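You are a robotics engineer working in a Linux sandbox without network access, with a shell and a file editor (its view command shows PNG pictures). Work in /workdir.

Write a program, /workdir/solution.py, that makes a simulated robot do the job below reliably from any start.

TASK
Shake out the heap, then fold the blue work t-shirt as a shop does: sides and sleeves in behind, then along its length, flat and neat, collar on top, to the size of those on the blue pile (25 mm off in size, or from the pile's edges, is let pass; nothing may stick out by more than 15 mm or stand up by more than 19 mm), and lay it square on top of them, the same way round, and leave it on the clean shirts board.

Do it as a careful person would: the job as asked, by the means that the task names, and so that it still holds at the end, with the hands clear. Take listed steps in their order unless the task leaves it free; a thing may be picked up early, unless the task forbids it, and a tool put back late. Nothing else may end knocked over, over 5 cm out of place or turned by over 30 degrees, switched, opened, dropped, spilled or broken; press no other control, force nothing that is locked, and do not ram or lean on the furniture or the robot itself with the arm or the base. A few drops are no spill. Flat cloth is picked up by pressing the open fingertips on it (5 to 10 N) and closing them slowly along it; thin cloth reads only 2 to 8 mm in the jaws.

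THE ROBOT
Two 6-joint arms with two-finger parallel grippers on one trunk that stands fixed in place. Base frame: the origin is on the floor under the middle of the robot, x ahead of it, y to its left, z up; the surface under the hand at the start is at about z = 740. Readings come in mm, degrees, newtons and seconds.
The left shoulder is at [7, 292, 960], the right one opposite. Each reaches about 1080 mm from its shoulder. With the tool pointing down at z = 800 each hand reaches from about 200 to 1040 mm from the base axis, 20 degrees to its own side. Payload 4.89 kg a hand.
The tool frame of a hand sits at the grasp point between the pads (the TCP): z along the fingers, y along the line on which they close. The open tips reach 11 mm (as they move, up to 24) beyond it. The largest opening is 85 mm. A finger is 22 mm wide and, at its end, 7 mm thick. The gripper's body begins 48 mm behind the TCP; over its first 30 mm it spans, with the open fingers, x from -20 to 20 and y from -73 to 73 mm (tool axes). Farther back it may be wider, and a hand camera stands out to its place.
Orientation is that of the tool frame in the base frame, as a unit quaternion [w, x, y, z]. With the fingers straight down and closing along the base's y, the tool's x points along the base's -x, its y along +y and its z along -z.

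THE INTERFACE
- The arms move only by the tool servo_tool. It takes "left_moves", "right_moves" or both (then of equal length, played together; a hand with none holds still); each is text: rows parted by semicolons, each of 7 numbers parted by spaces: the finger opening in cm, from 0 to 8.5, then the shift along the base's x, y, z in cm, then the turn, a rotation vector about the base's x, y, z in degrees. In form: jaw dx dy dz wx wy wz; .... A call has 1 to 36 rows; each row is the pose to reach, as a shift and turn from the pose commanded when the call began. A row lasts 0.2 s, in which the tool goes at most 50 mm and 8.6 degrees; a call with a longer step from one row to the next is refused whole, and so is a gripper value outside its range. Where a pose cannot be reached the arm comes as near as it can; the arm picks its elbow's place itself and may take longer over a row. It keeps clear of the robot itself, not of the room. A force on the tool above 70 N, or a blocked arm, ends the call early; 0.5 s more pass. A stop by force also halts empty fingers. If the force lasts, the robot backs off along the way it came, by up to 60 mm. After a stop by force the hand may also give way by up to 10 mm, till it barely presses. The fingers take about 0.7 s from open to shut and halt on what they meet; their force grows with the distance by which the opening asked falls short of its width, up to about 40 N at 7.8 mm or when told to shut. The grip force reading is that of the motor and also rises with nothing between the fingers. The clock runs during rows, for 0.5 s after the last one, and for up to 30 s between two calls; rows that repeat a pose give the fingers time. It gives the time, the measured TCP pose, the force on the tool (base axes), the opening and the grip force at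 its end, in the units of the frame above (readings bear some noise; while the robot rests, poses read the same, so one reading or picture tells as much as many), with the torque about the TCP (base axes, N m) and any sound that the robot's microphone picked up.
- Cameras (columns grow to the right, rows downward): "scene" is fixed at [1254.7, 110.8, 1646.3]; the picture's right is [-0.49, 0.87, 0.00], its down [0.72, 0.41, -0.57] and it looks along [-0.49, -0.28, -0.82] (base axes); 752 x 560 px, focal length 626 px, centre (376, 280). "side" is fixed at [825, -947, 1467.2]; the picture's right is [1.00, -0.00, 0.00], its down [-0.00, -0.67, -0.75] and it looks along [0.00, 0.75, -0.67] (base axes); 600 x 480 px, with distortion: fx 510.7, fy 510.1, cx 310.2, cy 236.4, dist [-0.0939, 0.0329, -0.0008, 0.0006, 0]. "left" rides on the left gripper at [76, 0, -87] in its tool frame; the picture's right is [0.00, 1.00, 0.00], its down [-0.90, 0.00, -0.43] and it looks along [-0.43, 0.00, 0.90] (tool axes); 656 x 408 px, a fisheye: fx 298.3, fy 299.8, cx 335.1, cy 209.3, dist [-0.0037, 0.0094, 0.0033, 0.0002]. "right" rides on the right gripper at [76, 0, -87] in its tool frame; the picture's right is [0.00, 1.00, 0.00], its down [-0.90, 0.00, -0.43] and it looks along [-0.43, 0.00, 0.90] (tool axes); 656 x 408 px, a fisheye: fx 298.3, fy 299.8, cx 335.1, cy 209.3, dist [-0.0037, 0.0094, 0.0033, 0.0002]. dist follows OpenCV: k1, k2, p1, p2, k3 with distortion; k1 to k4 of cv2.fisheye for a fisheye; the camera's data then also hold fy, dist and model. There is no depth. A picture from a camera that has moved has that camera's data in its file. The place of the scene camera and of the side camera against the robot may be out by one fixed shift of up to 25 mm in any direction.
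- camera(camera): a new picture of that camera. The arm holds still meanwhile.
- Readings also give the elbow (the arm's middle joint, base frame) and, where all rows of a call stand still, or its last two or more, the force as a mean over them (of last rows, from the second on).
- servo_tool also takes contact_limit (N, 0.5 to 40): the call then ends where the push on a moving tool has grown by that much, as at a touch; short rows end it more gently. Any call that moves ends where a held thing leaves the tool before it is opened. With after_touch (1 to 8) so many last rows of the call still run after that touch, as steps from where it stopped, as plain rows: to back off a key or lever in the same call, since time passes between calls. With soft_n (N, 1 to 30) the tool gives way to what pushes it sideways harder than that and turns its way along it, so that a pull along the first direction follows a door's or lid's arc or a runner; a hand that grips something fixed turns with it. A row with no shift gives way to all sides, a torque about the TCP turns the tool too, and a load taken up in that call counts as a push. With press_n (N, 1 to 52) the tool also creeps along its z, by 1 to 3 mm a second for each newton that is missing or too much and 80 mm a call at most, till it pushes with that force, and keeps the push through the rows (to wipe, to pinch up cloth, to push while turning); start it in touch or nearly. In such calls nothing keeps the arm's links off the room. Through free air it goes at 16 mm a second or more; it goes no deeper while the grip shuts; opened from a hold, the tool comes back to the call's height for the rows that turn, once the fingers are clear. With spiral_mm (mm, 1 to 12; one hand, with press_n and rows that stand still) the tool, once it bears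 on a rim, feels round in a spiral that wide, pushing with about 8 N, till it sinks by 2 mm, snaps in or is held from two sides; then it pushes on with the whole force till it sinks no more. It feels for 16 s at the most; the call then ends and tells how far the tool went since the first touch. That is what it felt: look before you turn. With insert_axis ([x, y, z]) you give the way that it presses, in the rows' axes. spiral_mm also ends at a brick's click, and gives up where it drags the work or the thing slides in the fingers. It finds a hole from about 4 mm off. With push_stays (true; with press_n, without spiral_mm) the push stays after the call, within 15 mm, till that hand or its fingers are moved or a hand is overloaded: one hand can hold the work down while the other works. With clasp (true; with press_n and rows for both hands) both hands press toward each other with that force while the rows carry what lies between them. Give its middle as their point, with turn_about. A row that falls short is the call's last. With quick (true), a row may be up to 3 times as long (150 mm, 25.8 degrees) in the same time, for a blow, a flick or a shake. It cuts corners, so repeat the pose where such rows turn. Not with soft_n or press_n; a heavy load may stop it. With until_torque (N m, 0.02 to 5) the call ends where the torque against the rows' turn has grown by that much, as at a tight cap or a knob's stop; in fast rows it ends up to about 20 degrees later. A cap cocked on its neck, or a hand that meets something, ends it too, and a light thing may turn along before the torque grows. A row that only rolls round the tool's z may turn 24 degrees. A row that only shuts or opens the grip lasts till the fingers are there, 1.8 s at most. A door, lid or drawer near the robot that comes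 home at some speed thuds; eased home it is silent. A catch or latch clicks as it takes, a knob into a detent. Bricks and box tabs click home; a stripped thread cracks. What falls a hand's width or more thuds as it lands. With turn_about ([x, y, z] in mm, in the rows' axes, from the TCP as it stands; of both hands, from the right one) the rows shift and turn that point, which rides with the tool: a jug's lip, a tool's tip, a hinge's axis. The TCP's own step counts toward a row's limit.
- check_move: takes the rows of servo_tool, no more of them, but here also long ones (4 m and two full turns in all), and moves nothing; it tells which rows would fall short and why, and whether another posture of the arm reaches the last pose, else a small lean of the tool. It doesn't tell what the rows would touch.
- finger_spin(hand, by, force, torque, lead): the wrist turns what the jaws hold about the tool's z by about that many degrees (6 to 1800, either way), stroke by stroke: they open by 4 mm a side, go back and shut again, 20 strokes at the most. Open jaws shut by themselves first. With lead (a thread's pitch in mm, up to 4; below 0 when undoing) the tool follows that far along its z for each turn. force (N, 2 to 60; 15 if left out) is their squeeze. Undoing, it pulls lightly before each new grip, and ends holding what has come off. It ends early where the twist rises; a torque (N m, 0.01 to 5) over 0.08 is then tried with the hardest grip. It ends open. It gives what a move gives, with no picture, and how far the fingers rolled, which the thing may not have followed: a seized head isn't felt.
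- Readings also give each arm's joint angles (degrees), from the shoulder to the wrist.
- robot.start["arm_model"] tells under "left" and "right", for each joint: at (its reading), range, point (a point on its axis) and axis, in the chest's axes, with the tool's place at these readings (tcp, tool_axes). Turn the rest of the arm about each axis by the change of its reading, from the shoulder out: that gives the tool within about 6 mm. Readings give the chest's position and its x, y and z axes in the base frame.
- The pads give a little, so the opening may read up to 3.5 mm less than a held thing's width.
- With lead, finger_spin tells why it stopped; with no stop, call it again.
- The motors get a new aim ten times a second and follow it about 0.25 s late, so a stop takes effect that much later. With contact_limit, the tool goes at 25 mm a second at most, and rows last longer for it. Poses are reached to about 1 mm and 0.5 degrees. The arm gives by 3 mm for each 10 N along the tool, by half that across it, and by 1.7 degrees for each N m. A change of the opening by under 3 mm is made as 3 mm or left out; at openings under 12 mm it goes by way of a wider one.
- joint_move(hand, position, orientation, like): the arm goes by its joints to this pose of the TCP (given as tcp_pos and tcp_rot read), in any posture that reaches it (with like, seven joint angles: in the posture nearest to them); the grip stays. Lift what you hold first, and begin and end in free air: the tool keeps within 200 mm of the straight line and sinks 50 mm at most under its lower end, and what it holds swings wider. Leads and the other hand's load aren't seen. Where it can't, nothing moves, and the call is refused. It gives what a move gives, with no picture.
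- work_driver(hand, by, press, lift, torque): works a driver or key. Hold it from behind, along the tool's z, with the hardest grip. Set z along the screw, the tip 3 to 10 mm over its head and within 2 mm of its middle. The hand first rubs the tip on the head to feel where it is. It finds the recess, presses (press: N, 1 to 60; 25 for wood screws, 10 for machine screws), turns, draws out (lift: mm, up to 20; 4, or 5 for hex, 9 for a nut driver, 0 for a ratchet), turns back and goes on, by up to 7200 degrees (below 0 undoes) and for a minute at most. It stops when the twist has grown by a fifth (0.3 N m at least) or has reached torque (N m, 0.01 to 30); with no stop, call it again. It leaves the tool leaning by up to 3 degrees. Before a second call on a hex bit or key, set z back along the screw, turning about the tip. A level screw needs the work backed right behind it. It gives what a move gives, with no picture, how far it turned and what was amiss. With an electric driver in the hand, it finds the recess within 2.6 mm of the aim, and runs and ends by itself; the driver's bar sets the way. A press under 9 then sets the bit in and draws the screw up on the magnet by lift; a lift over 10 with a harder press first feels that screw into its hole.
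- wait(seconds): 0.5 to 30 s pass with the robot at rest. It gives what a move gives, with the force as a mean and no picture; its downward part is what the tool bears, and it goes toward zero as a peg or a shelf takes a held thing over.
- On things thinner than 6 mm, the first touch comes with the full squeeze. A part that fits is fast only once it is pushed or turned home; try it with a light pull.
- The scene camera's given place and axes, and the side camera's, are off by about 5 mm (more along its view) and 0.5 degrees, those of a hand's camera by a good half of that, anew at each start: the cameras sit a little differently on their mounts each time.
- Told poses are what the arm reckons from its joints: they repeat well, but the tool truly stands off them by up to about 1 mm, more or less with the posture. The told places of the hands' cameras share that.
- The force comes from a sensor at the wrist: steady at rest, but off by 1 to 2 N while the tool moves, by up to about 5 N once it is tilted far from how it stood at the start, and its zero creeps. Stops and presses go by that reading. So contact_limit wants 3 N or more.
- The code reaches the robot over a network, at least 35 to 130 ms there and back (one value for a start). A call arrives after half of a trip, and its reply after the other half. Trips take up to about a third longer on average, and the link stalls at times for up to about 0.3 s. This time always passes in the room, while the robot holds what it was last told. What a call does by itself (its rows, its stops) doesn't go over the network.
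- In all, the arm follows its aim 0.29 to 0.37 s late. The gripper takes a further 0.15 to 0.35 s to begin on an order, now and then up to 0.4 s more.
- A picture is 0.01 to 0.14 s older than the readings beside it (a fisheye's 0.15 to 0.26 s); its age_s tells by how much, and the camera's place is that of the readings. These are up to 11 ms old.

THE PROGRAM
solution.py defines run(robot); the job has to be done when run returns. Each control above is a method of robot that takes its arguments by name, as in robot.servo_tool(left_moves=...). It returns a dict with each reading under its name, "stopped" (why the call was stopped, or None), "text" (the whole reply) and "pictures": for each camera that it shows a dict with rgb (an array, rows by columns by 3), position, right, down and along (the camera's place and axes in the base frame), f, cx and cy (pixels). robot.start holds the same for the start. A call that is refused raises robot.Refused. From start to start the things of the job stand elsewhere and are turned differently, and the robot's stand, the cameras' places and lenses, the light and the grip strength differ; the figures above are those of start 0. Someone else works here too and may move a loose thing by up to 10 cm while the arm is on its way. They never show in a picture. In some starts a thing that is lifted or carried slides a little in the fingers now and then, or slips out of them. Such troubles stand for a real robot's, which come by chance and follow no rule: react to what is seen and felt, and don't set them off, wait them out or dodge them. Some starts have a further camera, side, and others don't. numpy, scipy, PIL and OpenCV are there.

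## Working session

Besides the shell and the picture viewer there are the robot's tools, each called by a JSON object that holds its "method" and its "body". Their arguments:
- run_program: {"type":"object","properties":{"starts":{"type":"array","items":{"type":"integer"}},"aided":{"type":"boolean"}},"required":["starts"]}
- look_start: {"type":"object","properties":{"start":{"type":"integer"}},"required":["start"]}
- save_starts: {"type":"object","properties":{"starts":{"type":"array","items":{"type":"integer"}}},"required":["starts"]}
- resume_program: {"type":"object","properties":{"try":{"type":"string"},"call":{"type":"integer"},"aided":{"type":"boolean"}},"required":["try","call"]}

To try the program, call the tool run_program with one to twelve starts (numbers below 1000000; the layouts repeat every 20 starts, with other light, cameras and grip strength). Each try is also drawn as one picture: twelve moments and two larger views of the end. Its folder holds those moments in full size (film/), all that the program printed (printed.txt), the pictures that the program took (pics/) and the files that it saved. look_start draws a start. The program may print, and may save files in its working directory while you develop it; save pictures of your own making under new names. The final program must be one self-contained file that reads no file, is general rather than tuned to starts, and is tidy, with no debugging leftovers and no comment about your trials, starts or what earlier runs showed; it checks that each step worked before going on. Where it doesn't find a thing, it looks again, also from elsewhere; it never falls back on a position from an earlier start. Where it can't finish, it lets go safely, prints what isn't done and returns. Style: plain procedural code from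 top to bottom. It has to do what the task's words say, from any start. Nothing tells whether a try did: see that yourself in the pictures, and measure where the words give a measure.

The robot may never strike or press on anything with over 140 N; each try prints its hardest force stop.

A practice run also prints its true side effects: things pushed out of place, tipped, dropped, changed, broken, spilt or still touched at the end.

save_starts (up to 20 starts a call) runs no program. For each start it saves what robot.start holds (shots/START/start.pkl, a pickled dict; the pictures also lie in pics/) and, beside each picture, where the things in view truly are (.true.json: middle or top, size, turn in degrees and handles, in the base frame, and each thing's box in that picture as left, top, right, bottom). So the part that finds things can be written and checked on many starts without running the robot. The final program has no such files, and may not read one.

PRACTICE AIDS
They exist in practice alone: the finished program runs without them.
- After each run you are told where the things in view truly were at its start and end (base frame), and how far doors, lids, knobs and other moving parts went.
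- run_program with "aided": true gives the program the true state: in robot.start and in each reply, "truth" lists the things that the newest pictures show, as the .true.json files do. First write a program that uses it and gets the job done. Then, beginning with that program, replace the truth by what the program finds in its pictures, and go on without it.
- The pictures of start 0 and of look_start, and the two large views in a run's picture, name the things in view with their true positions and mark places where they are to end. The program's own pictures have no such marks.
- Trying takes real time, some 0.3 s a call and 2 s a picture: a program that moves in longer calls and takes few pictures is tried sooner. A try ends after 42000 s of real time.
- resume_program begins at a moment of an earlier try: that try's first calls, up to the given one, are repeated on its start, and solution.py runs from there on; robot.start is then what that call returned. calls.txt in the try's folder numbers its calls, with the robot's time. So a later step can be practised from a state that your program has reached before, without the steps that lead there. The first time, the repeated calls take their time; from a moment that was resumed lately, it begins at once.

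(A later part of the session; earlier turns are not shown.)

```bash
cd /workdir; ls; ls runs; wc -l dev/prog.py; sed -n 1,420p dev/prog.py
```

```text
dev
pics
runs
shots
sim
solution.py
start0
v
002_start0
003_start1
003_start2
003_start3
003_start4
004_start2
004_start5
005_start8
006_start0
006_start1
006_start10
006_start11
006_start2
006_start3
006_start4
006_start5
006_start6
006_start7
006_start8
006_start9
007_start100
007_start103
007_start104
007_start109
007_start112
007_start113
007_start114
007_start115
007_start116
007_start117
007_start118
007_start119
008_start100
008_start109
008_start112
008_start114
009_start100
009_start109
009_start112
009_start114
009_start120
009_start129
009_start132
009_start134
010_start109
010_start113
010_start132
011_start100
011_start103
011_start104
011_start109
011_start112
011_start113
011_start114
011_start115
011_start116
011_start117
011_start118
011_start119
012_start200
012_start201
012_start203
012_start207
012_start208
012_start209
012_start212
012_start213
012_start214
012_start215
012_start216
012_start218
013_start220
013_start221
013_start222
013_start223
013_start224
013_start225
013_start226
013_start228
013_start229
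013_start230
013_start231
013_start232
014_start240
014_start241
014_start242
014_start245
014_start246
014_start247
014_start250
014_start253
014_start255
014_start256
014_start257
014_start259
015_start263
015_start264
015_start266
015_start268
015_start269
015_start271
015_start272
015_start273
015_start274
015_start276
015_start277
015_start278
1222 dev/prog.py
"""Shake out a heaped t-shirt, fold it as a shop does and lay it on the folded pile.

Lengths are in mm and angles in degrees, all in the base frame.
"""
from types import SimpleNamespace

import cv2
import numpy as np
from scipy import ndimage
from scipy.optimize import least_squares
from scipy.spatial.transform import Rotation

HANDS = ("left", "right")
SIDE = {"left": 1, "right": -1}
OTHER = {"left": "right", "right": "left"}
X, Y, Z = np.eye(3)
TABLE = 740.0

# The arms: first joint, reach of upper arm and forearm, fingertips beyond the TCP.
BASE = {hand: np.array([60.0, 420.0 * SIDE[hand], 960.0]) for hand in HANDS}
REACH = 805.0
TIP = 24.0
DOWN = np.diag([-1.0, 1.0, -1.0])

# The cut of the shirt, as (across from its middle, down from the collar).
OUTLINE = np.array([(0, 13), (25, 11.5), (45, 8), (60, 4), (75, -5), (90, 8), (110, 18), (210, 62)])
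NECK, HALF_HEM, SHIRT_LENGTH = 150.0, 237.0, 688.0
COLLAR_TIPS = 14.0     # too thin to show in a folded shirt's outline
BOARD = np.array([300.0, 390.0])

# With its sides folded in, the shirt is to lie in a lane with this heading from hem to collar,
# the fold across it at this y: both hands then reach all the way from there to the pile.
LANE_YAW, FOLD_Y = 82.0, 355.0
TAPER = 30.0           # the hem is folded narrower, so that it stays hidden under the chest

# Pictures are redrawn as maps of the table with this grid.
CELL = 2.5
CORNER = np.array([480.0, -760.0])
GRID = (CORNER + CELL * np.moveaxis(np.mgrid[:308, :608], 0, -1)).astype(np.float32)

PINCH = 36.0      # opening from which flat cloth is pinched; half of it ends up in the jaws
PATIENCE = 520.0  # seconds after which the shirt is not spread out anew

S = SimpleNamespace()   # the robot, its last reply and what has been measured so far


class Setback(Exception):
    """A step did not work out."""


# ---------------------------------------------------------------- geometry

def vec(*values):
    return np.array(values, float)


def unit(v):
    return v / max(np.linalg.norm(v), 1e-9)


def heading(angle):
    return vec(np.cos(np.radians(angle)), np.sin(np.radians(angle)))


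def azimuth(v):
    return np.degrees(np.arctan2(v[1], v[0]))


def wrap(angle):
    return (angle + 180) % 360 - 180


def left_of(v):
    return vec(-v[1], v[0])


def axes_of(angle):
    """The directions along and across a heading, as columns."""
    return np.c_[heading(angle), left_of(heading(angle))]


def turn(x, y, z):
    return cv2.Rodrigues(np.radians(vec(x, y, z)))[0]


# ---------------------------------------------------------------- arms

def spot(x, y, height, az=0.0, lean=(0, 0), jaw=0.0):
    """A waypoint: the fingertips' place and height over the table, the heading across the
    jaws, the tool's lean towards x and y, and the opening."""
    return vec(x, y, height, az, lean[0], lean[1], jaw)


def changed(base, shift=(0, 0, 0), jaw=None):
    return np.r_[base[:3] + shift, base[3:6], base[6] if jaw is None else jaw]


def stretch(hand, tcp, axes):
    """How far upper arm and forearm have to reach for this tool pose."""
    z = axes[:, 2]
    wrist = tcp - 242 * z - BASE[hand]
    offset = np.degrees(np.arcsin(134 / max(np.hypot(wrist[0], wrist[1]), 135)))
    out = heading(azimuth(wrist) + SIDE[hand] * offset)
    wrist = wrist - 100 * unit(vec(-z[2] * out[0], -z[2] * out[1], z[:2] @ out))
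    return np.hypot(wrist[:2] @ out, wrist[2])


def leaning_pose(way, lean):
    axes = turn(lean[1], -lean[0], 0) @ turn(0, 0, way[3]) @ DOWN
    return way[:3] + TABLE * Z - TIP * axes[:, 2], axes


def needed_lean(hand, way, towards, most):
    """The least further lean in this direction with which the hand reaches the waypoint."""
    def reaches(angle):
        return stretch(hand, *leaning_pose(way, way[4:6] + angle * towards)) < REACH
    if reaches(0):
        return 0.0
    low, high = 0.0, most
    if not reaches(high):
        return None
    while high - low > 0.3:
        middle = (low + high) / 2
        low, high = (low, middle) if reaches(middle) else (middle, high)
    return high


def tool_pose(hand, way):
    """The pose for a waypoint: a far one is reached by leaning outward, or nearly reached."""
    outward = unit(way[:2] - BASE[hand][:2])
    most = max(np.interp(way[2], (0, 300, 900), (50, 80, 115)) - way[4:6] @ outward, 0)
    for short in range(0, 30, 2):
        near = changed(way, np.r_[-short * outward, 0])
        lean = needed_lean(hand, near, outward, most)
        if lean is not None:
            return leaning_pose(near, way[4:6] + lean * outward)
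    raise Setback(f"a place is out of the {hand} hand's reach")


def measured(hand):
    w, x, y, z = S.last[hand + "_tcp_rot"]
    return vec(*S.last[hand + "_tcp_pos"]), Rotation.from_quat([x, y, z, w]).as_matrix()


def here(hand):
    """The waypoint at which the hand stands."""
    tcp, axes = measured(hand)
    tips = tcp + TIP * axes[:, 2] - TABLE * Z
    lean = np.degrees(np.arccos(np.clip(-axes[2, 2], -1, 1))) * unit(axes[:2, 2])
    az = azimuth(-(turn(-lean[1], lean[0], 0) @ axes)[:, 0])
    outward = azimuth(tips - BASE[hand])
    return spot(*tips, outward + wrap(az - outward), lean, S.jaw[hand])


def send(rows, **options):
    """Play rows of (opening, shift, turn) for one hand or both."""
    moves = {hand + "_moves": "; ".join(
        " ".join(f"{value:.3f}" for value in (row[0] / 10, *row[1:4] / 10, *row[4:]))
        for row in np.array(rows[hand], float)) for hand in rows}
    try:
        S.last = S.robot.servo_tool(**moves, **options)
    except S.robot.Refused as refusal:
        note("REFUSED", refusal)  # DBG
        S.last = {**S.robot.wait(seconds=0.5), "stopped": "refused"}
    for hand in rows:
        S.jaw[hand] = rows[hand][-1][0]
    log(options)  # DBG
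    stop = S.last["stopped"] or ""
    if "limit" in stop or "blocked" in stop:
        raise Setback("a hand met something hard")


def sample(paths, step):
    """Tool poses along the hands' paths, a row apart, and the leg that each belongs to."""
    spin = 8.3 if step <= 48 else min(24.0, step / 4)
    poses = {hand: [(*measured(hand), S.jaw[hand])] for hand in paths}
    start = {hand: here(hand) for hand in paths}
    legs = [0]
    for leg in range(max(map(len, paths.values()))):
        goal = {hand: path[min(leg, len(path) - 1)] for hand, path in paths.items()}
        span = max(max(np.linalg.norm((goal[hand] - start[hand])[:3]) / step,
                       np.linalg.norm((goal[hand] - start[hand])[3:6]) / spin) for hand in paths)
        count = max(1, int(np.ceil(span)))
        for share in np.arange(1, count + 1) / count:
            aim = {hand: tool_pose(hand, start[hand] + share * (goal[hand] - start[hand]))
                   for hand in paths}
            jump = {hand: (aim[hand][0] - poses[hand][-1][0], np.degrees(
                cv2.Rodrigues(aim[hand][1] @ poses[hand][-1][1].T)[0].ravel())) for hand in paths}
            parts = max(1, *(int(np.ceil(max(np.linalg.norm(shift) / (49 if step <= 48 else 140),
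                                             np.linalg.norm(angle) / (8.5 if step <= 48 else 25))))
                             for shift, angle in jump.values()))
            for hand, (shift, angle) in jump.items():
                tcp, axes, _ = poses[hand][-1]
                poses[hand] += [(tcp + shift * k / parts, turn(*angle * k / parts) @ axes,
                                 goal[hand][6]) for k in range(1, parts + 1)]
            legs += [leg] * parts
        start = goal
    return poses, legs


def move(step=45.0, rest=0, **paths):
    """Take the hands through their waypoints together, at `step` mm a row at most."""
    for _ in range(5):
        poses, legs = sample(paths, step)
        whole = len(legs) <= 37
        rows = {}
        for hand, ((tcp0, axes0, _), *ahead) in poses.items():
            ahead = (ahead + ahead[-1:] * rest)[:36]
            turns = Rotation.from_matrix([axes @ axes0.T for _, axes, _ in ahead])
            rows[hand] = [(jaw, *tcp - tcp0, *angle) for (tcp, _, jaw), angle
                          in zip(ahead, turns.as_rotvec(degrees=True))]
        send(rows, **({"quick": True} if step > 48 else {}))
        off = sum(np.linalg.norm(vec(*(pose[0] for pose in poses[hand])) - measured(hand)[0], axis=1)
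                  for hand in paths)
        if whole and off[-1] < 25 and not S.last["stopped"]:
            return
        leg = legs[min(int(off[:37].argmin()) + 1, len(legs) - 1)]
        paths = {hand: path[min(leg, len(path) - 1):] for hand, path in paths.items()}
    raise Setback("an arm did not get to its place")


def work_jaws(openings, **options):
    """Step each hand's fingers through its openings; the hair of a shift keeps each row short."""
    send({hand: [(opening, *0.6 * (k % 2 - 0.5) * measured(hand)[1][:, 0], 0, 0, 0)
                 for k, opening in enumerate(openings[hand])] for hand in openings}, **options)


def holds(hand):
    return S.jaw[hand] == 0 and S.last[hand + "_width"] > 0.8


def check_hold(*hands):
    for hand in hands:
        if not holds(hand):
            raise Setback(f"the {hand} hand lost the cloth")


def shake(hands, depth):
    send({hand: [(0, 0, 0, -depth * low, 0, 0, 0) for low in (1, 0, 1, 0, 0, 0)] for hand in hands},
         quick=True)
    check_hold(*hands)


def let_go(*hands, opening=40.0, back=45.0):
    """Open the fingers and draw them straight out of the cloth."""
    send({hand: [(opening, 0, 0, 0, 0, 0, 0)] + [(opening, *-back * share * measured(hand)[1][:, 2], 0, 0, 0)
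                                                  for share in (0.25, 0.6, 1)] for hand in hands})


def pinch_spot(hand, place, az, opening=PINCH, tilt=0.0, level=0.0):
    """Both fingertips just over cloth at this level; the tool may only tilt across the jaws."""
    across = heading(az) * np.sign(heading(az) @ (place - BASE[hand][:2]))
    way = spot(*place, level + 4 - 0.0011 * opening ** 2, az, tilt * across, opening)
    lean = needed_lean(hand, changed(way, 20 * Z), across, 36 - tilt)
    if lean is None:
        raise Setback(f"the cloth is out of the {hand} hand's reach")
    tilt += lean
    return spot(*place, way[2] + 11 * abs(np.sin(np.radians(tilt))), az, tilt * across, opening)


def pinch(**grips):
    """Pinch flat cloth; each grip begins with a place and the heading of the ridge."""
    down = {hand: pinch_spot(hand, *grip) for hand, grip in grips.items()}
    move(70, **{hand: [changed(way, up * Z) for up in (80, 30, 8, 0)] for hand, way in down.items()})
    for _ in range(2):
        steps = round(max(way[6] for way in down.values()) / 6) - 1
        work_jaws({hand: [way[6], *np.linspace(way[6], 13, steps)] for hand, way in down.items()}, press_n=7)
        send({hand: [(0, 0, 0, up, 0, 0, 0) for up in (-0.4, 0, -0.4, 0, 1, 2.2, 3.5)] for hand in down})
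        down = {hand: way for hand, way in down.items() if not holds(hand)}
        if not down:
            return
        move(**{hand: [changed(way, 15 * Z, jaw=0), changed(way, 16 * Z), changed(way, 17 * Z),
                       changed(way, 18 * Z), way] for hand, way in down.items()})
    raise Setback("the fingers did not catch the cloth")


# ---------------------------------------------------------------- seeing

def redraw(picture, points):
    """The colours that a hand camera's picture has at these points of the room."""
    seen = (np.float32(points) - np.float32(picture["position"])) @ np.float32(picture["frame"]).T
    x, y, z = np.moveaxis(seen, -1, 0)
    radius = np.hypot(x, y) + 1e-6
    angle = np.arctan2(radius, z)
    scale = angle * np.polyval(np.float32([*picture["dist"][::-1], 1]), angle * angle) / radius
    columns, rows = picture["cx"] + picture["f"] * x * scale, picture["cy"] + picture["fy"] * y * scale
    return np.float32(cv2.remap(np.ascontiguousarray(picture["rgb"]), np.float32(columns),
                                np.float32(rows), cv2.INTER_LINEAR))


def blur(values, radius):
    return cv2.GaussianBlur(values, (0, 0), radius)


def relative(rgb):
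    """Colours taken relative to the bright, plain table or wall behind things."""
    some = rgb[::4, ::4].reshape(-1, 3)
    light = some.min(axis=1)
    return rgb / np.maximum(np.median(some[light >= 0.6 * np.percentile(light, 90)], axis=0), 1)


def colours(picture, height=0.0):
    """A picture as a map of the level plane at this height over the table."""
    return relative(redraw(picture, np.dstack([GRID, np.full(GRID.shape[:2], TABLE + height, np.float32)])))


def corrected(picture, error):
    """The picture with its camera set right for this error of its mount (mm, tenths of degrees)."""
    return {**picture, "position": picture["position"] + error[:3] @ picture["frame"],
            "frame": turn(*error[3:] / 10) @ picture["frame"]}


def photo(hand):
    reply = S.robot.camera(camera=hand)
    log("photo " + hand, reply)  # DBG
    picture = reply["pictures"][hand]
    frame = vec(picture["right"], picture["down"], picture["along"])
    return corrected({**picture, "frame": frame}, S.mount[hand])


def blueness(tone):
    return (tone[..., 2] - tone[..., 0]) / (tone[..., 2] + tone[..., 0] + 0.1)


def cloth_in(tone):
    """Where the blue cloth is; the arms' light blue caps are brighter than it."""
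    blue = blueness(tone) > 0.135
    caps = cv2.morphologyEx(np.uint8((blueness(tone) > 0.2) & (tone[..., 1] > 1.05)),
                            cv2.MORPH_OPEN, np.ones((5, 5), np.uint8))
    return blue & (cv2.dilate(caps, np.ones((15, 15), np.uint8)) == 0) & (tone[..., 2] > 0.2)


def patches(mask, least=4000.0):
    """The mask's connected patches with their holes filled, largest first."""
    mask = cv2.morphologyEx(np.uint8(mask), cv2.MORPH_OPEN, np.ones((3, 3), np.uint8))
    rims = cv2.findContours(mask, cv2.RETR_EXTERNAL, cv2.CHAIN_APPROX_NONE)[0]
    rims = sorted((rim for rim in rims if cv2.contourArea(rim) * CELL ** 2 > least),
                  key=cv2.contourArea, reverse=True)
    return [cv2.drawContours(np.zeros_like(mask), [rim], 0, 1, -1) > 0 for rim in rims]


def area(mask):
    return np.count_nonzero(mask) * CELL ** 2


def rim_of(patch):
    rim = max(cv2.findContours(np.uint8(patch), cv2.RETR_EXTERNAL, cv2.CHAIN_APPROX_NONE)[0], key=len)
    return CORNER + CELL * rim[:, 0, ::-1]


def depth_map(patch):
    """How far inside the patch each cell lies; below zero outside."""
    inside, outside = (cv2.distanceTransform(np.uint8(part), cv2.DIST_L2, 5) for part in (patch, ~patch))
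    return CELL * np.where(patch, inside - 0.5, 0.5 - outside)


def read(values, points):
    cells = np.moveaxis((np.asarray(points) - CORNER) / CELL, -1, 0)
    return ndimage.map_coordinates(values, cells, order=1, mode="nearest")


def mount_error(pictures, patch, level):
    """The error of a camera's mount that makes its views of the pile's top agree."""
    greys = [np.log(colours(picture, level).mean(axis=-1) + 0.04) for picture in pictures]
    greys = [np.uint8(np.clip(128 + 250 * (blur(grey, 1) - blur(grey, 12)), 0, 255)) for grey in greys]
    marks = cv2.goodFeaturesToTrack(greys[0], 25, 0.1, 6, mask=np.uint8(depth_map(patch) > 30))
    if marks is None:
        return np.zeros(6)
    rays = []
    for picture, grey in zip(pictures, greys):
        cells = cv2.calcOpticalFlowPyrLK(greys[0], grey, marks, None, winSize=(15, 15), maxLevel=1)[0]
        ray = np.c_[CORNER + CELL * cells[:, 0, ::-1], np.full(len(cells), TABLE + level)] - picture["position"]
        rays.append(ray / np.linalg.norm(ray, axis=1, keepdims=True) @ picture["frame"].T)

    def misfit(error):
        views = [corrected(picture, error) for picture in pictures]
        eyes = vec(*(view["position"] for view in views))[:, None, :, None]
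        ways = vec(*(ray @ view["frame"] for ray, view in zip(rays, views)))
        sideways = np.eye(3) - ways[..., None] * ways[..., None, :]
        places = np.linalg.solve(sideways.sum(axis=0), (sideways @ eyes).sum(axis=0))
        return np.r_[(sideways @ (places - eyes)).ravel(), error]

    fit = least_squares(misfit, np.zeros(6), loss="soft_l1", f_scale=1.5)
    note("mount", fit.x.round(1), np.abs(fit.fun[:-6]).mean().round(2), len(marks))  # DBG
    return fit.x if np.abs(fit.fun[:-6]).mean() < 0.6 and np.abs(fit.x).max() < 10 else np.zeros(6)


def weave(picture):
    """A picture of the cloth's fine grain, and of where there is lit cloth."""
    tone = relative(np.float32(picture["rgb"]))
    grey, soft = np.log(tone.mean(axis=-1) + 0.04), blur(tone, 1)
    cloth = ndimage.binary_fill_holes((blueness(soft) > 0.12) & (soft[..., 2] > 0.4))
    cloth = cv2.erode(np.float32(cloth), np.ones((7, 7)))
    grain = np.tanh((blur(grey, 0.7) - blur(grey, 2.5)) / 0.015)
    return {**picture, "rgb": np.dstack([grain * cloth, cloth])}


def relief(pictures, middle, yaw, size, levels):
    """The unbroken cloth surface within a rectangle: its points, and at each of them the level
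    at which the pictures agree."""
    along, across = np.meshgrid(*(np.arange(-side / 2, side / 2, 1.5) for side in size), indexing="ij")
    plane = middle + along[..., None] * heading(yaw) + across[..., None] * left_of(heading(yaw))
    weaves = [weave(picture) for picture in pictures]
    agreement = []
    for level in levels:
        points = np.dstack([plane, np.full(along.shape, TABLE + level)])
        grain, cloth = np.moveaxis([redraw(picture, points) for picture in weaves], -1, 0)
        power = (grain ** 2).sum(axis=0)
        agreement.append(blur(grain.sum(axis=0) ** 2 - power, 5)
                         / (blur((cloth.sum(axis=0) - 1).clip(0) * power, 5) + 0.1))
    heights = levels[np.argmax(agreement, axis=0)]
    parts = ndimage.label((np.max(agreement, axis=0) > 0.35)
                          & (ndimage.morphological_gradient(heights, 3) <= 4))[0]
    surface = parts == np.bincount(parts[parts > 0], minlength=2)[1:].argmax() + 1
    heights = ndimage.grey_opening(np.where(surface, heights, np.median(heights)), 7)
    chart(np.where(surface, heights, np.nan))  # DBG
    if surface.mean() < 0.25:
        raise Setback("the pictures do not show the cloth's height")
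    return plane[surface], heights[surface]
```

```bash
cd /workdir; sed -n 420,830p dev/prog.py
```

```text
def close_views(hand, middle, yaw, level):
    """Four pictures from just above a folded shirt."""
    ahead = -SIDE[hand] * heading(yaw)
    pictures = []
    for along, across in ((15, -55), (15, 55), (-125, 55), (-125, -55)):
        place = middle + along * ahead + across * left_of(ahead)
        move(75, rest=2, **{hand: [spot(*place, level + 220, azimuth(ahead), jaw=85)]})
        pictures.append(photo(hand))
    return pictures


def over_table(y):
    """A waypoint from which a hand's camera overlooks the table at y."""
    return spot(S.edge + 20, y, 440, 0, (20, 0), 85)


def see_shirt(overhang=-3.0, **views):
    """Go to the hands' lookouts and return the shirt's patch and the colour map."""
    move(75, rest=2, **{hand: [over_table(y)] for hand, y in views.items()})
    for _ in range(2):
        maps = [colours(photo(hand)) for hand in views]
        nearer = np.abs(GRID[..., 1:] - vec(*views.values())).argmin(axis=-1)
        tone = np.where(nearer[..., None] == 0, maps[0], maps[-1])
        on_table = (GRID[..., 0] > S.edge + 3) | (GRID[..., 0] > S.edge - overhang) & (tone[..., 2] > 0.55)
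        found = patches(cloth_in(tone) & on_table & (GRID[..., 1] > S.clear))
        if found:
            show(tone, found[0])  # DBG
            return found[0], tone
        move(75, rest=2, **{hand: [changed(over_table(y), 60 * Z)] for hand, y in views.items()})
    raise Setback("the shirt is not in sight")


def end_of(patch, towards, inset=22.0):
    """A place just inside the patch's end in this direction."""
    points = GRID[patch].astype(float)
    end = points[(points @ towards).argmax()]
    inward = unit(points[np.linalg.norm(points - end, axis=1) < 70].mean(axis=0) - end)
    place = end + inset * inward
    place[0] = max(place[0], S.edge + 28)
    mark(place)  # DBG
    return place


def lowest_in(picture, axis):
    """The lowest end of the cloth that hangs round the upright line through `axis`: where the
    camera's ray to it crosses the upright plane through that line."""
    eye = picture["position"]
    side = np.r_[left_of(unit(axis - eye[:2])), 0]
    rise, across = CELL * np.mgrid[-20:100, -70:71]
    points = np.r_[axis, eye[2]] + rise[..., None] * Z + across[..., None] * side
    tone = blur(relative(redraw(picture, points)), 0.8)
    cloth = (tone[..., 2] > 1.14 * tone[..., 0] + 0.008) & (tone[..., 0] < 0.4)
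    found = [patch for patch in patches(cloth, 1200) if rise[patch].max() > 40]
    glance(tone, found)  # DBG
    if not found:
        return None
    cloth = np.any(found, axis=0)
    band = cloth & (rise <= rise[cloth].min() + 22)
    parts = ndimage.label(band)[0]
    end = points[parts == parts[band][0]]
    return vec(*end[:, :2].mean(axis=0), end[:, 2].min())


def find_collar(patch):
    """Fit neck and shoulders to the patch's rim: the collar's middle, the way down the shirt,
    and the mean distance by which the rim differs."""
    across = np.linspace(-130, 130, 41)
    down = np.interp(np.abs(across), *OUTLINE.T)
    depth = depth_map(patch)

    def misfit(middle, axis):
        side = axis[..., ::-1] * (-1, 1)
        return read(depth, middle[..., None, :] + across[:, None] * side[..., None, :]
                    + down[:, None] * axis[..., None, :])

    rim = rim_of(patch)
    run = np.r_[0, np.cumsum(np.linalg.norm(np.diff(np.vstack([rim, rim]), axis=0), axis=1))]
    other = rim[np.searchsorted(run, run[:len(rim)] + 1.09 * NECK) % len(rim)]
    middles, chords = (rim + other) / 2, other - rim
    axes = chords[:, ::-1] * (-1, 1) / (np.linalg.norm(chords, axis=1, keepdims=True) + 1e-6)
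    axes[read(depth, middles + 50 * axes) < read(depth, middles - 50 * axes)] *= -1
    middles += 4 * axes
    best = np.minimum(np.abs(misfit(middles, axes)), 15).mean(axis=1).argmin()
    fit = least_squares(lambda p: misfit(p[:2], heading(p[2])), [*middles[best], azimuth(axes[best])],
                        loss="soft_l1", diff_step=1e-3, max_nfev=15)
    error = np.minimum(np.abs(fit.fun), 15).mean()
    note("collar", fit.x.round(), "error", round(error, 2))  # DBG
    mark(*(fit.x[:2] + across[:, None] * left_of(heading(fit.x[2])) + down[:, None] * heading(fit.x[2])), size=0)  # DBG
    return SimpleNamespace(middle=fit.x[:2], axis=heading(fit.x[2]), error=error)


def near_side(axis):
    """The direction across the shirt that points to the robot."""
    return left_of(axis) * np.sign(axis[1])


def shoulder_grip(patch, collar, widest):
    """A grip just inside the near shoulder's edge, at most this far from the shirt's middle."""
    side = near_side(collar.axis)
    for across in np.arange(widest, 85, -10):
        down = np.interp(across, *OUTLINE.T) + np.arange(-45.0, 46)
        line = collar.middle + across * side + down[:, None] * collar.axis
        inside = read(np.float32(patch), np.vstack([line, line[-1] + 22 * side])) > 0.5
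        place = line[inside[:-1].argmax()] + 18 * collar.axis
        if not inside[0] and inside[-2:].all() and place[0] > S.edge + 22:
            mark(place)  # DBG
            return place, azimuth(collar.axis)
    return None


def find_hem_corner(patch, collar):
    """The near corner of the hem, with the directions along the hem and up the side."""
    middle, axis = collar.middle, collar.axis
    rim = rim_of(patch)
    corner = rim[(rim @ (axis + near_side(axis))).argmax()]
    if not 0.85 < np.linalg.norm(corner - middle) / SHIRT_LENGTH < 1.18:
        return None
    ahead = (rim - corner) @ (axis - near_side(axis))
    gap = np.linalg.norm(rim - corner, axis=1)
    lines = []
    for part in (ahead > 0, ahead < 0):
        points = rim[part & (gap > 30) & (gap < 150)]
        if len(points) < 15:
            return None
        dx, dy, x, y = cv2.fitLine(np.float32(points), cv2.DIST_HUBER, 0, 0.01, 0.01).ravel()
        lines.append((vec(x, y), vec(dx, dy) * np.sign(vec(dx, dy) @ (vec(x, y) - corner))))
    (on_hem, hem), (on_side, side) = lines
    if abs(hem @ side) > 0.5:
        return None
    meet = on_hem + hem * np.linalg.solve(np.c_[hem, -side], on_side - on_hem)[0]
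    flaw = max(np.linalg.norm(meet - corner) - 10, 0) + abs(
        np.linalg.norm(meet - middle) - np.hypot(HALF_HEM, SHIRT_LENGTH)) / 2
    note("hem corner", corner.round(), meet.round(), "hem", round(azimuth(hem)), "side", round(azimuth(side)), "from collar", round(np.linalg.norm(meet - middle)), "flaw", round(flaw))  # DBG
    mark(meet, meet + 100 * hem, meet + 100 * side)  # DBG
    return SimpleNamespace(seen=corner, place=meet, hem=hem, side=side, flaw=flaw)


def print_on(patch, tone):
    """The middle of the white print on the shirt's front, if it is in view."""
    white = (depth_map(patch) > 15) & (blueness(tone) < 0.1) & (tone[..., 0] > 0.9)
    return GRID[white].mean(axis=0) if area(white) > 400 else None


def lies_under(hand, place, az):
    """Whether cloth has stayed on the table at the place from which the hand has lifted some."""
    along, across = np.mgrid[-8:15:2, -5:26:2]
    points = place + along[..., None] * heading(az) - across[..., None] * left_of(heading(az))
    picture = photo(hand)
    tone = redraw({**picture, "rgb": relative(np.float32(picture["rgb"]))},
                  np.dstack([points, np.full(along.shape, TABLE)]))
    note("under", (blueness(tone) > 0.135).mean().round(2), np.percentile(blueness(tone), [10, 30, 50, 90]).round(2))  # DBG
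    return np.mean(blueness(tone) > 0.135) > 0.72


def patch_on_wood(tone, start):
    """The blue patch that has the wooden board round it."""
    wood = (blueness(tone) < -0.12) & (tone[..., 0] > 0.8) & (GRID[..., 0] > start)
    beside_wood = cv2.dilate(np.uint8(wood), np.ones((9, 9), np.uint8)) > 0
    found = patches(cloth_in(tone) & (GRID[..., 0] > start))
    touch = [np.count_nonzero(patch & beside_wood) for patch in found]
    return found[int(np.argmax(touch))] if found and max(touch) >= 30 else None


def box_of(patch, yaw):
    """Middle, heading (the one nearest to `yaw`), length and width of a patch's rectangle."""
    middle, size, angle = cv2.minAreaRect(np.float32(rim_of(patch)))
    quarters = round(wrap(yaw - angle) / 90)
    length, width = size[::-1] if quarters % 2 else size
    return SimpleNamespace(middle=vec(*middle), yaw=wrap(angle + 90 * quarters),
                           length=length + CELL / 2, width=width + CELL / 2)


def follow(patch, origin, axis, levels):
    """Slice a patch across at these distances from an origin. Returns the direction and offset of
    the line through the slices' middles, and their ends to the left and right of it."""
    points = GRID[patch] - origin
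    for _ in range(3):
        slices = [points[np.abs(points @ axis - level) < 4] @ left_of(axis) for level in levels]
        if not all(map(len, slices)):
            raise Setback("a shirt's outline is too short")
        left, right = vec(*map(np.max, slices)) + CELL / 2, vec(*map(np.min, slices)) - CELL / 2
        drift, offset = np.polyfit(levels, (left + right) / 2, 1)
        axis = unit(axis + drift * left_of(axis))
    return axis, offset, left, right


def pile_from_above(picture, height, length=None):
    """The rectangle of the pile's top at this height, headed towards its collar, and its print.
    It is measured from the fold end, for at the other one the shirt on the table may adjoin."""
    tone = colours(picture, height)
    near = np.linalg.norm(GRID - S.pile.middle, axis=-1) < 140
    found = [patch for patch in patches(cloth_in(tone) & (tone[..., 2] > 0.55), 60000)
             if patch[near].mean() > 0.45]
    if not found:
        raise Setback("the pile is not in sight")
    patch = found[0]
    show(tone, patch)  # DBG
    box = box_of(patch & ((GRID - S.pile.middle) @ heading(S.pile.yaw) < 130), S.pile.yaw)
    end = box.middle - box.length / 2 * heading(box.yaw)
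    axis, offset = follow(patch, end, heading(box.yaw), np.arange(45, 290, 10))[:2]
    along, across = ((GRID[patch] - end) @ axes_of(azimuth(axis))).T
    box.yaw, box.width = azimuth(axis), np.ptp(across) + 1
    box.length = length or np.ptp(along) + 1 + COLLAR_TIPS
    box.middle = end + offset * left_of(axis) + (along.min() - 4 + box.length / 2) * axis
    box.patch, box.print = patch, print_on(patch, tone)
    note("pile", round(height), box.middle.round(1), round(box.yaw, 1), round(box.length), round(box.width), box.print)  # DBG
    return box


def over_pile(**left):
    x, y = S.pile.middle
    move(75, rest=2, right=[spot(min(x - 20, 900), y - 45, 410, 90, jaw=85)], **left)
    return photo("right")


def find_edge(tone):
    """The x at which the table begins."""
    bare = (tone.min(axis=-1) > 0.6)[:, np.abs(GRID[0, :, 1]) < 450].mean(axis=1) > 0.4
    return float(GRID[bare.argmax(), 0, 0])


def survey():
    """Look the table over for its near edge and the pile; returns the picture."""
    for up in (0, 80):
        move(75, rest=2, left=[spot(560, 480, 440 + up, 0, (20, 0), 85)],
             right=[spot(560, -150, 460 + up, 0, (18, 0), 85)])
        picture = photo("right")
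        tone = colours(picture)
        S.edge = find_edge(tone)
        pile = patch_on_wood(tone, S.edge + 3)
        if pile is not None:
            show(tone, pile)  # DBG
            S.pile = box_of(pile, 0)
            return picture
    raise Setback("the pile is not in sight")


def measure_pile():
    """Measure the pile: its height, its rectangle and the room that it leaves. The views of it
    from three sides also tell how the right camera sits on its mount."""
    pictures = [survey(), over_pile()]
    pile = pile_from_above(pictures[1], 35)
    pictures += close_views("right", pile.middle, pile.yaw, 40)
    S.mount["right"] = mount_error([pictures[k] for k in (1, 0, 4, 5)], pile.patch, 40)
    pictures = [corrected(picture, S.mount["right"]) for picture in pictures]
    level = np.median(relief(pictures[2:], pile.middle, pile.yaw, (240, 180), np.arange(0.0, 120, 2))[1])
    S.rim, S.top = level - 7, level + 8
    S.pile = pile_from_above(pictures[1], S.rim)
    S.size = vec(S.pile.length, S.pile.width)
    S.clear = S.pile.middle[1] + np.abs(heading(S.pile.yaw)) @ BOARD / 2 + 14
    S.hem_y = max(-90.0, S.clear + 30)
    S.outline = S.rim, np.zeros(3)
    note("edge", S.edge, "top", S.top, "clear", S.clear)  # DBG


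# ---------------------------------------------------------------- shaking out

def radial(hand, place):
    return azimuth(place - BASE[hand][:2])


def grab_heap(patch):
    """Take a handful from the middle of the heap, deeper at each try; returns the hand."""
    depth = blur(depth_map(patch), 8)
    inner = GRID[depth > 0.6 * depth.max()]
    place = inner[(np.linalg.norm(inner - GRID[patch].mean(axis=0), axis=1)
                   + 2 * np.maximum(inner[:, 0] - S.edge - 350, 0)).argmin()]
    hand = "right" if np.linalg.norm(place - BASE["right"][:2]) < 990 else "left"
    place = place + 0.07 * (measured(hand)[0][:2] - (110, 0) - place)
    mark(place)  # DBG
    aside = {OTHER[hand]: [over_table(-500 * SIDE[hand])]}
    for height in (75, 45):
        move(70, **aside, **{hand: [spot(*place, up, radial(hand, place), jaw=40)
                                    for up in (180, height + 15, height)]})
        work_jaws({hand: [0] * 5})
        if holds(hand):
            return hand
    pinch(**{hand: (place, radial(hand, place), 50)})
    return hand


def pinch_near_end(patch):
    """Take the end that lies nearest: a sleeve with the left hand, or with the right one a corner
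    of the hem, which trails less far. Returns the hand."""
    place = end_of(patch, heading(180 + (0, 25, -25)[S.setbacks % 3]))
    hand = "left" if place[0] < S.edge + 117 else "right"
    if np.linalg.norm(place - BASE[hand][:2]) > 1000:
        hand = OTHER[hand]
    if holds("right"):
        let_go("right", opening=85)
    move(75, **{hand: [over_table(place[1])], OTHER[hand]: [over_table(-560 * SIDE[hand] + 120)]})
    pinch(**{hand: (place, radial(hand, place), 50)})
    return hand


def hanging(hand, height):
    """A waypoint from which the shirt hangs over the table where the other hand gets at it."""
    return spot(S.edge + 60, 100 * SIDE[hand], height, -45 * SIDE[hand])


def facing(hand, place, angle, back, up):
    """A waypoint with the open hand level and pointing at this place, from the hand's own side."""
    az = -SIDE[hand] * angle
    return spot(*place[:2] - back * heading(az), place[2] - TABLE + up, az, 90 * heading(az), 85)


def side_view(hand, place):
    """A waypoint from which the hand's camera sees this place from well to the side."""
    return changed(facing(hand, place, 48, 0, 50), (45, 200 * SIDE[hand], 0))


def sight(hand, axis):
    """The place of the hand's camera and the hanging shirt's lowest end as seen from there."""
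    picture = photo(hand)
    return picture["position"], lowest_in(picture, axis)


def take_lowest(hand, drop):
    """Shake the shirt from the other hand, and take the end that then hangs lowest, expected
    `drop` below it. Returns the distance between the hands."""
    holder = OTHER[hand]
    top = hanging(holder, min(drop + 260, 930))
    end = vec(*top[:2], TABLE + top[2] - drop)
    move(65, **{holder: [top], hand: [changed(side_view(hand, end), (0, 70 * SIDE[hand], 0))]})
    shake([holder], 120)
    bite, depth = 22, 20
    for _ in range(6):
        lift = np.clip(TABLE + 190 - end[2], 0, 940 - top[2])
        top, end = changed(top, lift * Z), vec(*top[:2], max(end[2] + lift, TABLE + 150))
        move(60, rest=2, **{holder: [top], hand: [side_view(hand, end)]})
        check_hold(holder)
        first_eye, first = sight(hand, end[:2])
        if first is None or abs(first[2] - end[2] - 25) > 65:
            end[2] = end[2] + 120 if first is None else first[2] - 15
            continue
        move(65, rest=2, **{hand: [facing(hand, first, 35, 170, 55)]})
        eye, second = sight(hand, first[:2])
        if second is None:
            continue
        share = np.linalg.solve(np.c_[second - eye, first_eye - first][:2], (first_eye - eye)[:2])[0]
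        end = eye + np.clip(share, 0.6, 1.5) * (second - eye)
        note("end", end.round(), "share", round(share, 2))  # DBG
        move(40, **{hand: [facing(hand, end, 35, back, bite) for back in (90, -depth)]})
        peek(hand)  # DBG
        work_jaws({hand: [0] * 5})
        if holds(hand):
            return np.linalg.norm(here(hand)[:3] - here(holder)[:3])
        move(**{hand: [changed(here(hand), jaw=85), facing(hand, end, 35, 170, 24)]})
        bite, depth = bite + 10, 70 - depth
    raise Setback("the shirt's lowest end could not be taken")


def hand_over(hand, length):
    """This hand raises its end of the shirt while the other lowers its own and lets go."""
    giver = OTHER[hand]
    ways = [changed(hanging(hand, 430), (0, -80 * SIDE[hand], 0)), hanging(hand, 640)]
    move(65, **{hand: ways, giver: [spot(S.edge + 60, way[1] + 0.63 * length * SIDE[giver], way[2] + up * length,
                                         -60 * SIDE[giver]) for way, up in zip(ways, (0.55, -0.35))]})
    check_hold(hand)
    let_go(giver, opening=85, back=70)


def shake_out(patch):
    """Pick the shirt up and pass it from hand to hand by its lowest end, until it is held by
    opposite corners. Returns the distance between them."""
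    heaped = not holds("right") and area(patch) < 150000
    holder, drop = (grab_heap(patch), 470) if heaped else (pinch_near_end(patch), 740)
    move(70, **{holder: [changed(here(holder), 220 * Z)]})
    for _ in range(4):
        length = take_lowest(OTHER[holder], drop)
        note("length", round(length))  # DBG
        if length > 570 and drop > 700:
            return length
        holder, drop = OTHER[holder], 740
        hand_over(holder, length)
    raise Setback("the shirt did not come loose")


def lay_down(span):
    """Stretch the shirt between the hands, shake it, draw it up over the table's edge and lower
    it. The hands end without tension between them, or it would jump when let go."""
    def both(*points):
        return {hand: [spot(S.edge + x + lead * (hand == "right"), S.hem_y + gap * (hand == "left"),
                            height, -90 * SIDE[hand]) for x, lead, gap, height in points] for hand in HANDS}

    ways = both((0, 0, span, 590))
    apart = 0.07 * abs(here("left")[2] - here("right")[2])
    for hand in HANDS:
        first = changed(here(hand), max(90 - here(hand)[2], 0) * Z)
        ways[hand][:0] = first, changed((first + ways[hand][0]) / 2, apart * SIDE[hand] * Y)
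    move(60, **ways)
    shake(HANDS, 80)
    peek("scene")  # DBG
    tension = (S.last["right_wrist_force"][1] - S.last["left_wrist_force"][1]) / 2
    slack = span - np.clip(5 * (tension - 1), 0, 70)
    move(45, **both((-35, 0, span, 560), (-35, 0, span, 400), (220, 10, span, 220),
                    (420, 40, (span + slack) / 2, 100), (425, 42, slack, 30)))
    check_hold("right")


def upend():
    """Shake the shirt with the held side nearly upright, so that nothing stays draped over it."""
    move(60, left=[changed(here("left"), 200 * Z), spot(S.edge + 70, 170, 880, -45)],
         right=[changed(here("right"), 60 * Z), spot(S.edge + 70, -15, 340, 90, (0, 60))])
    shake(HANDS, 100)
    peek("scene")  # DBG


def spread_further():
```

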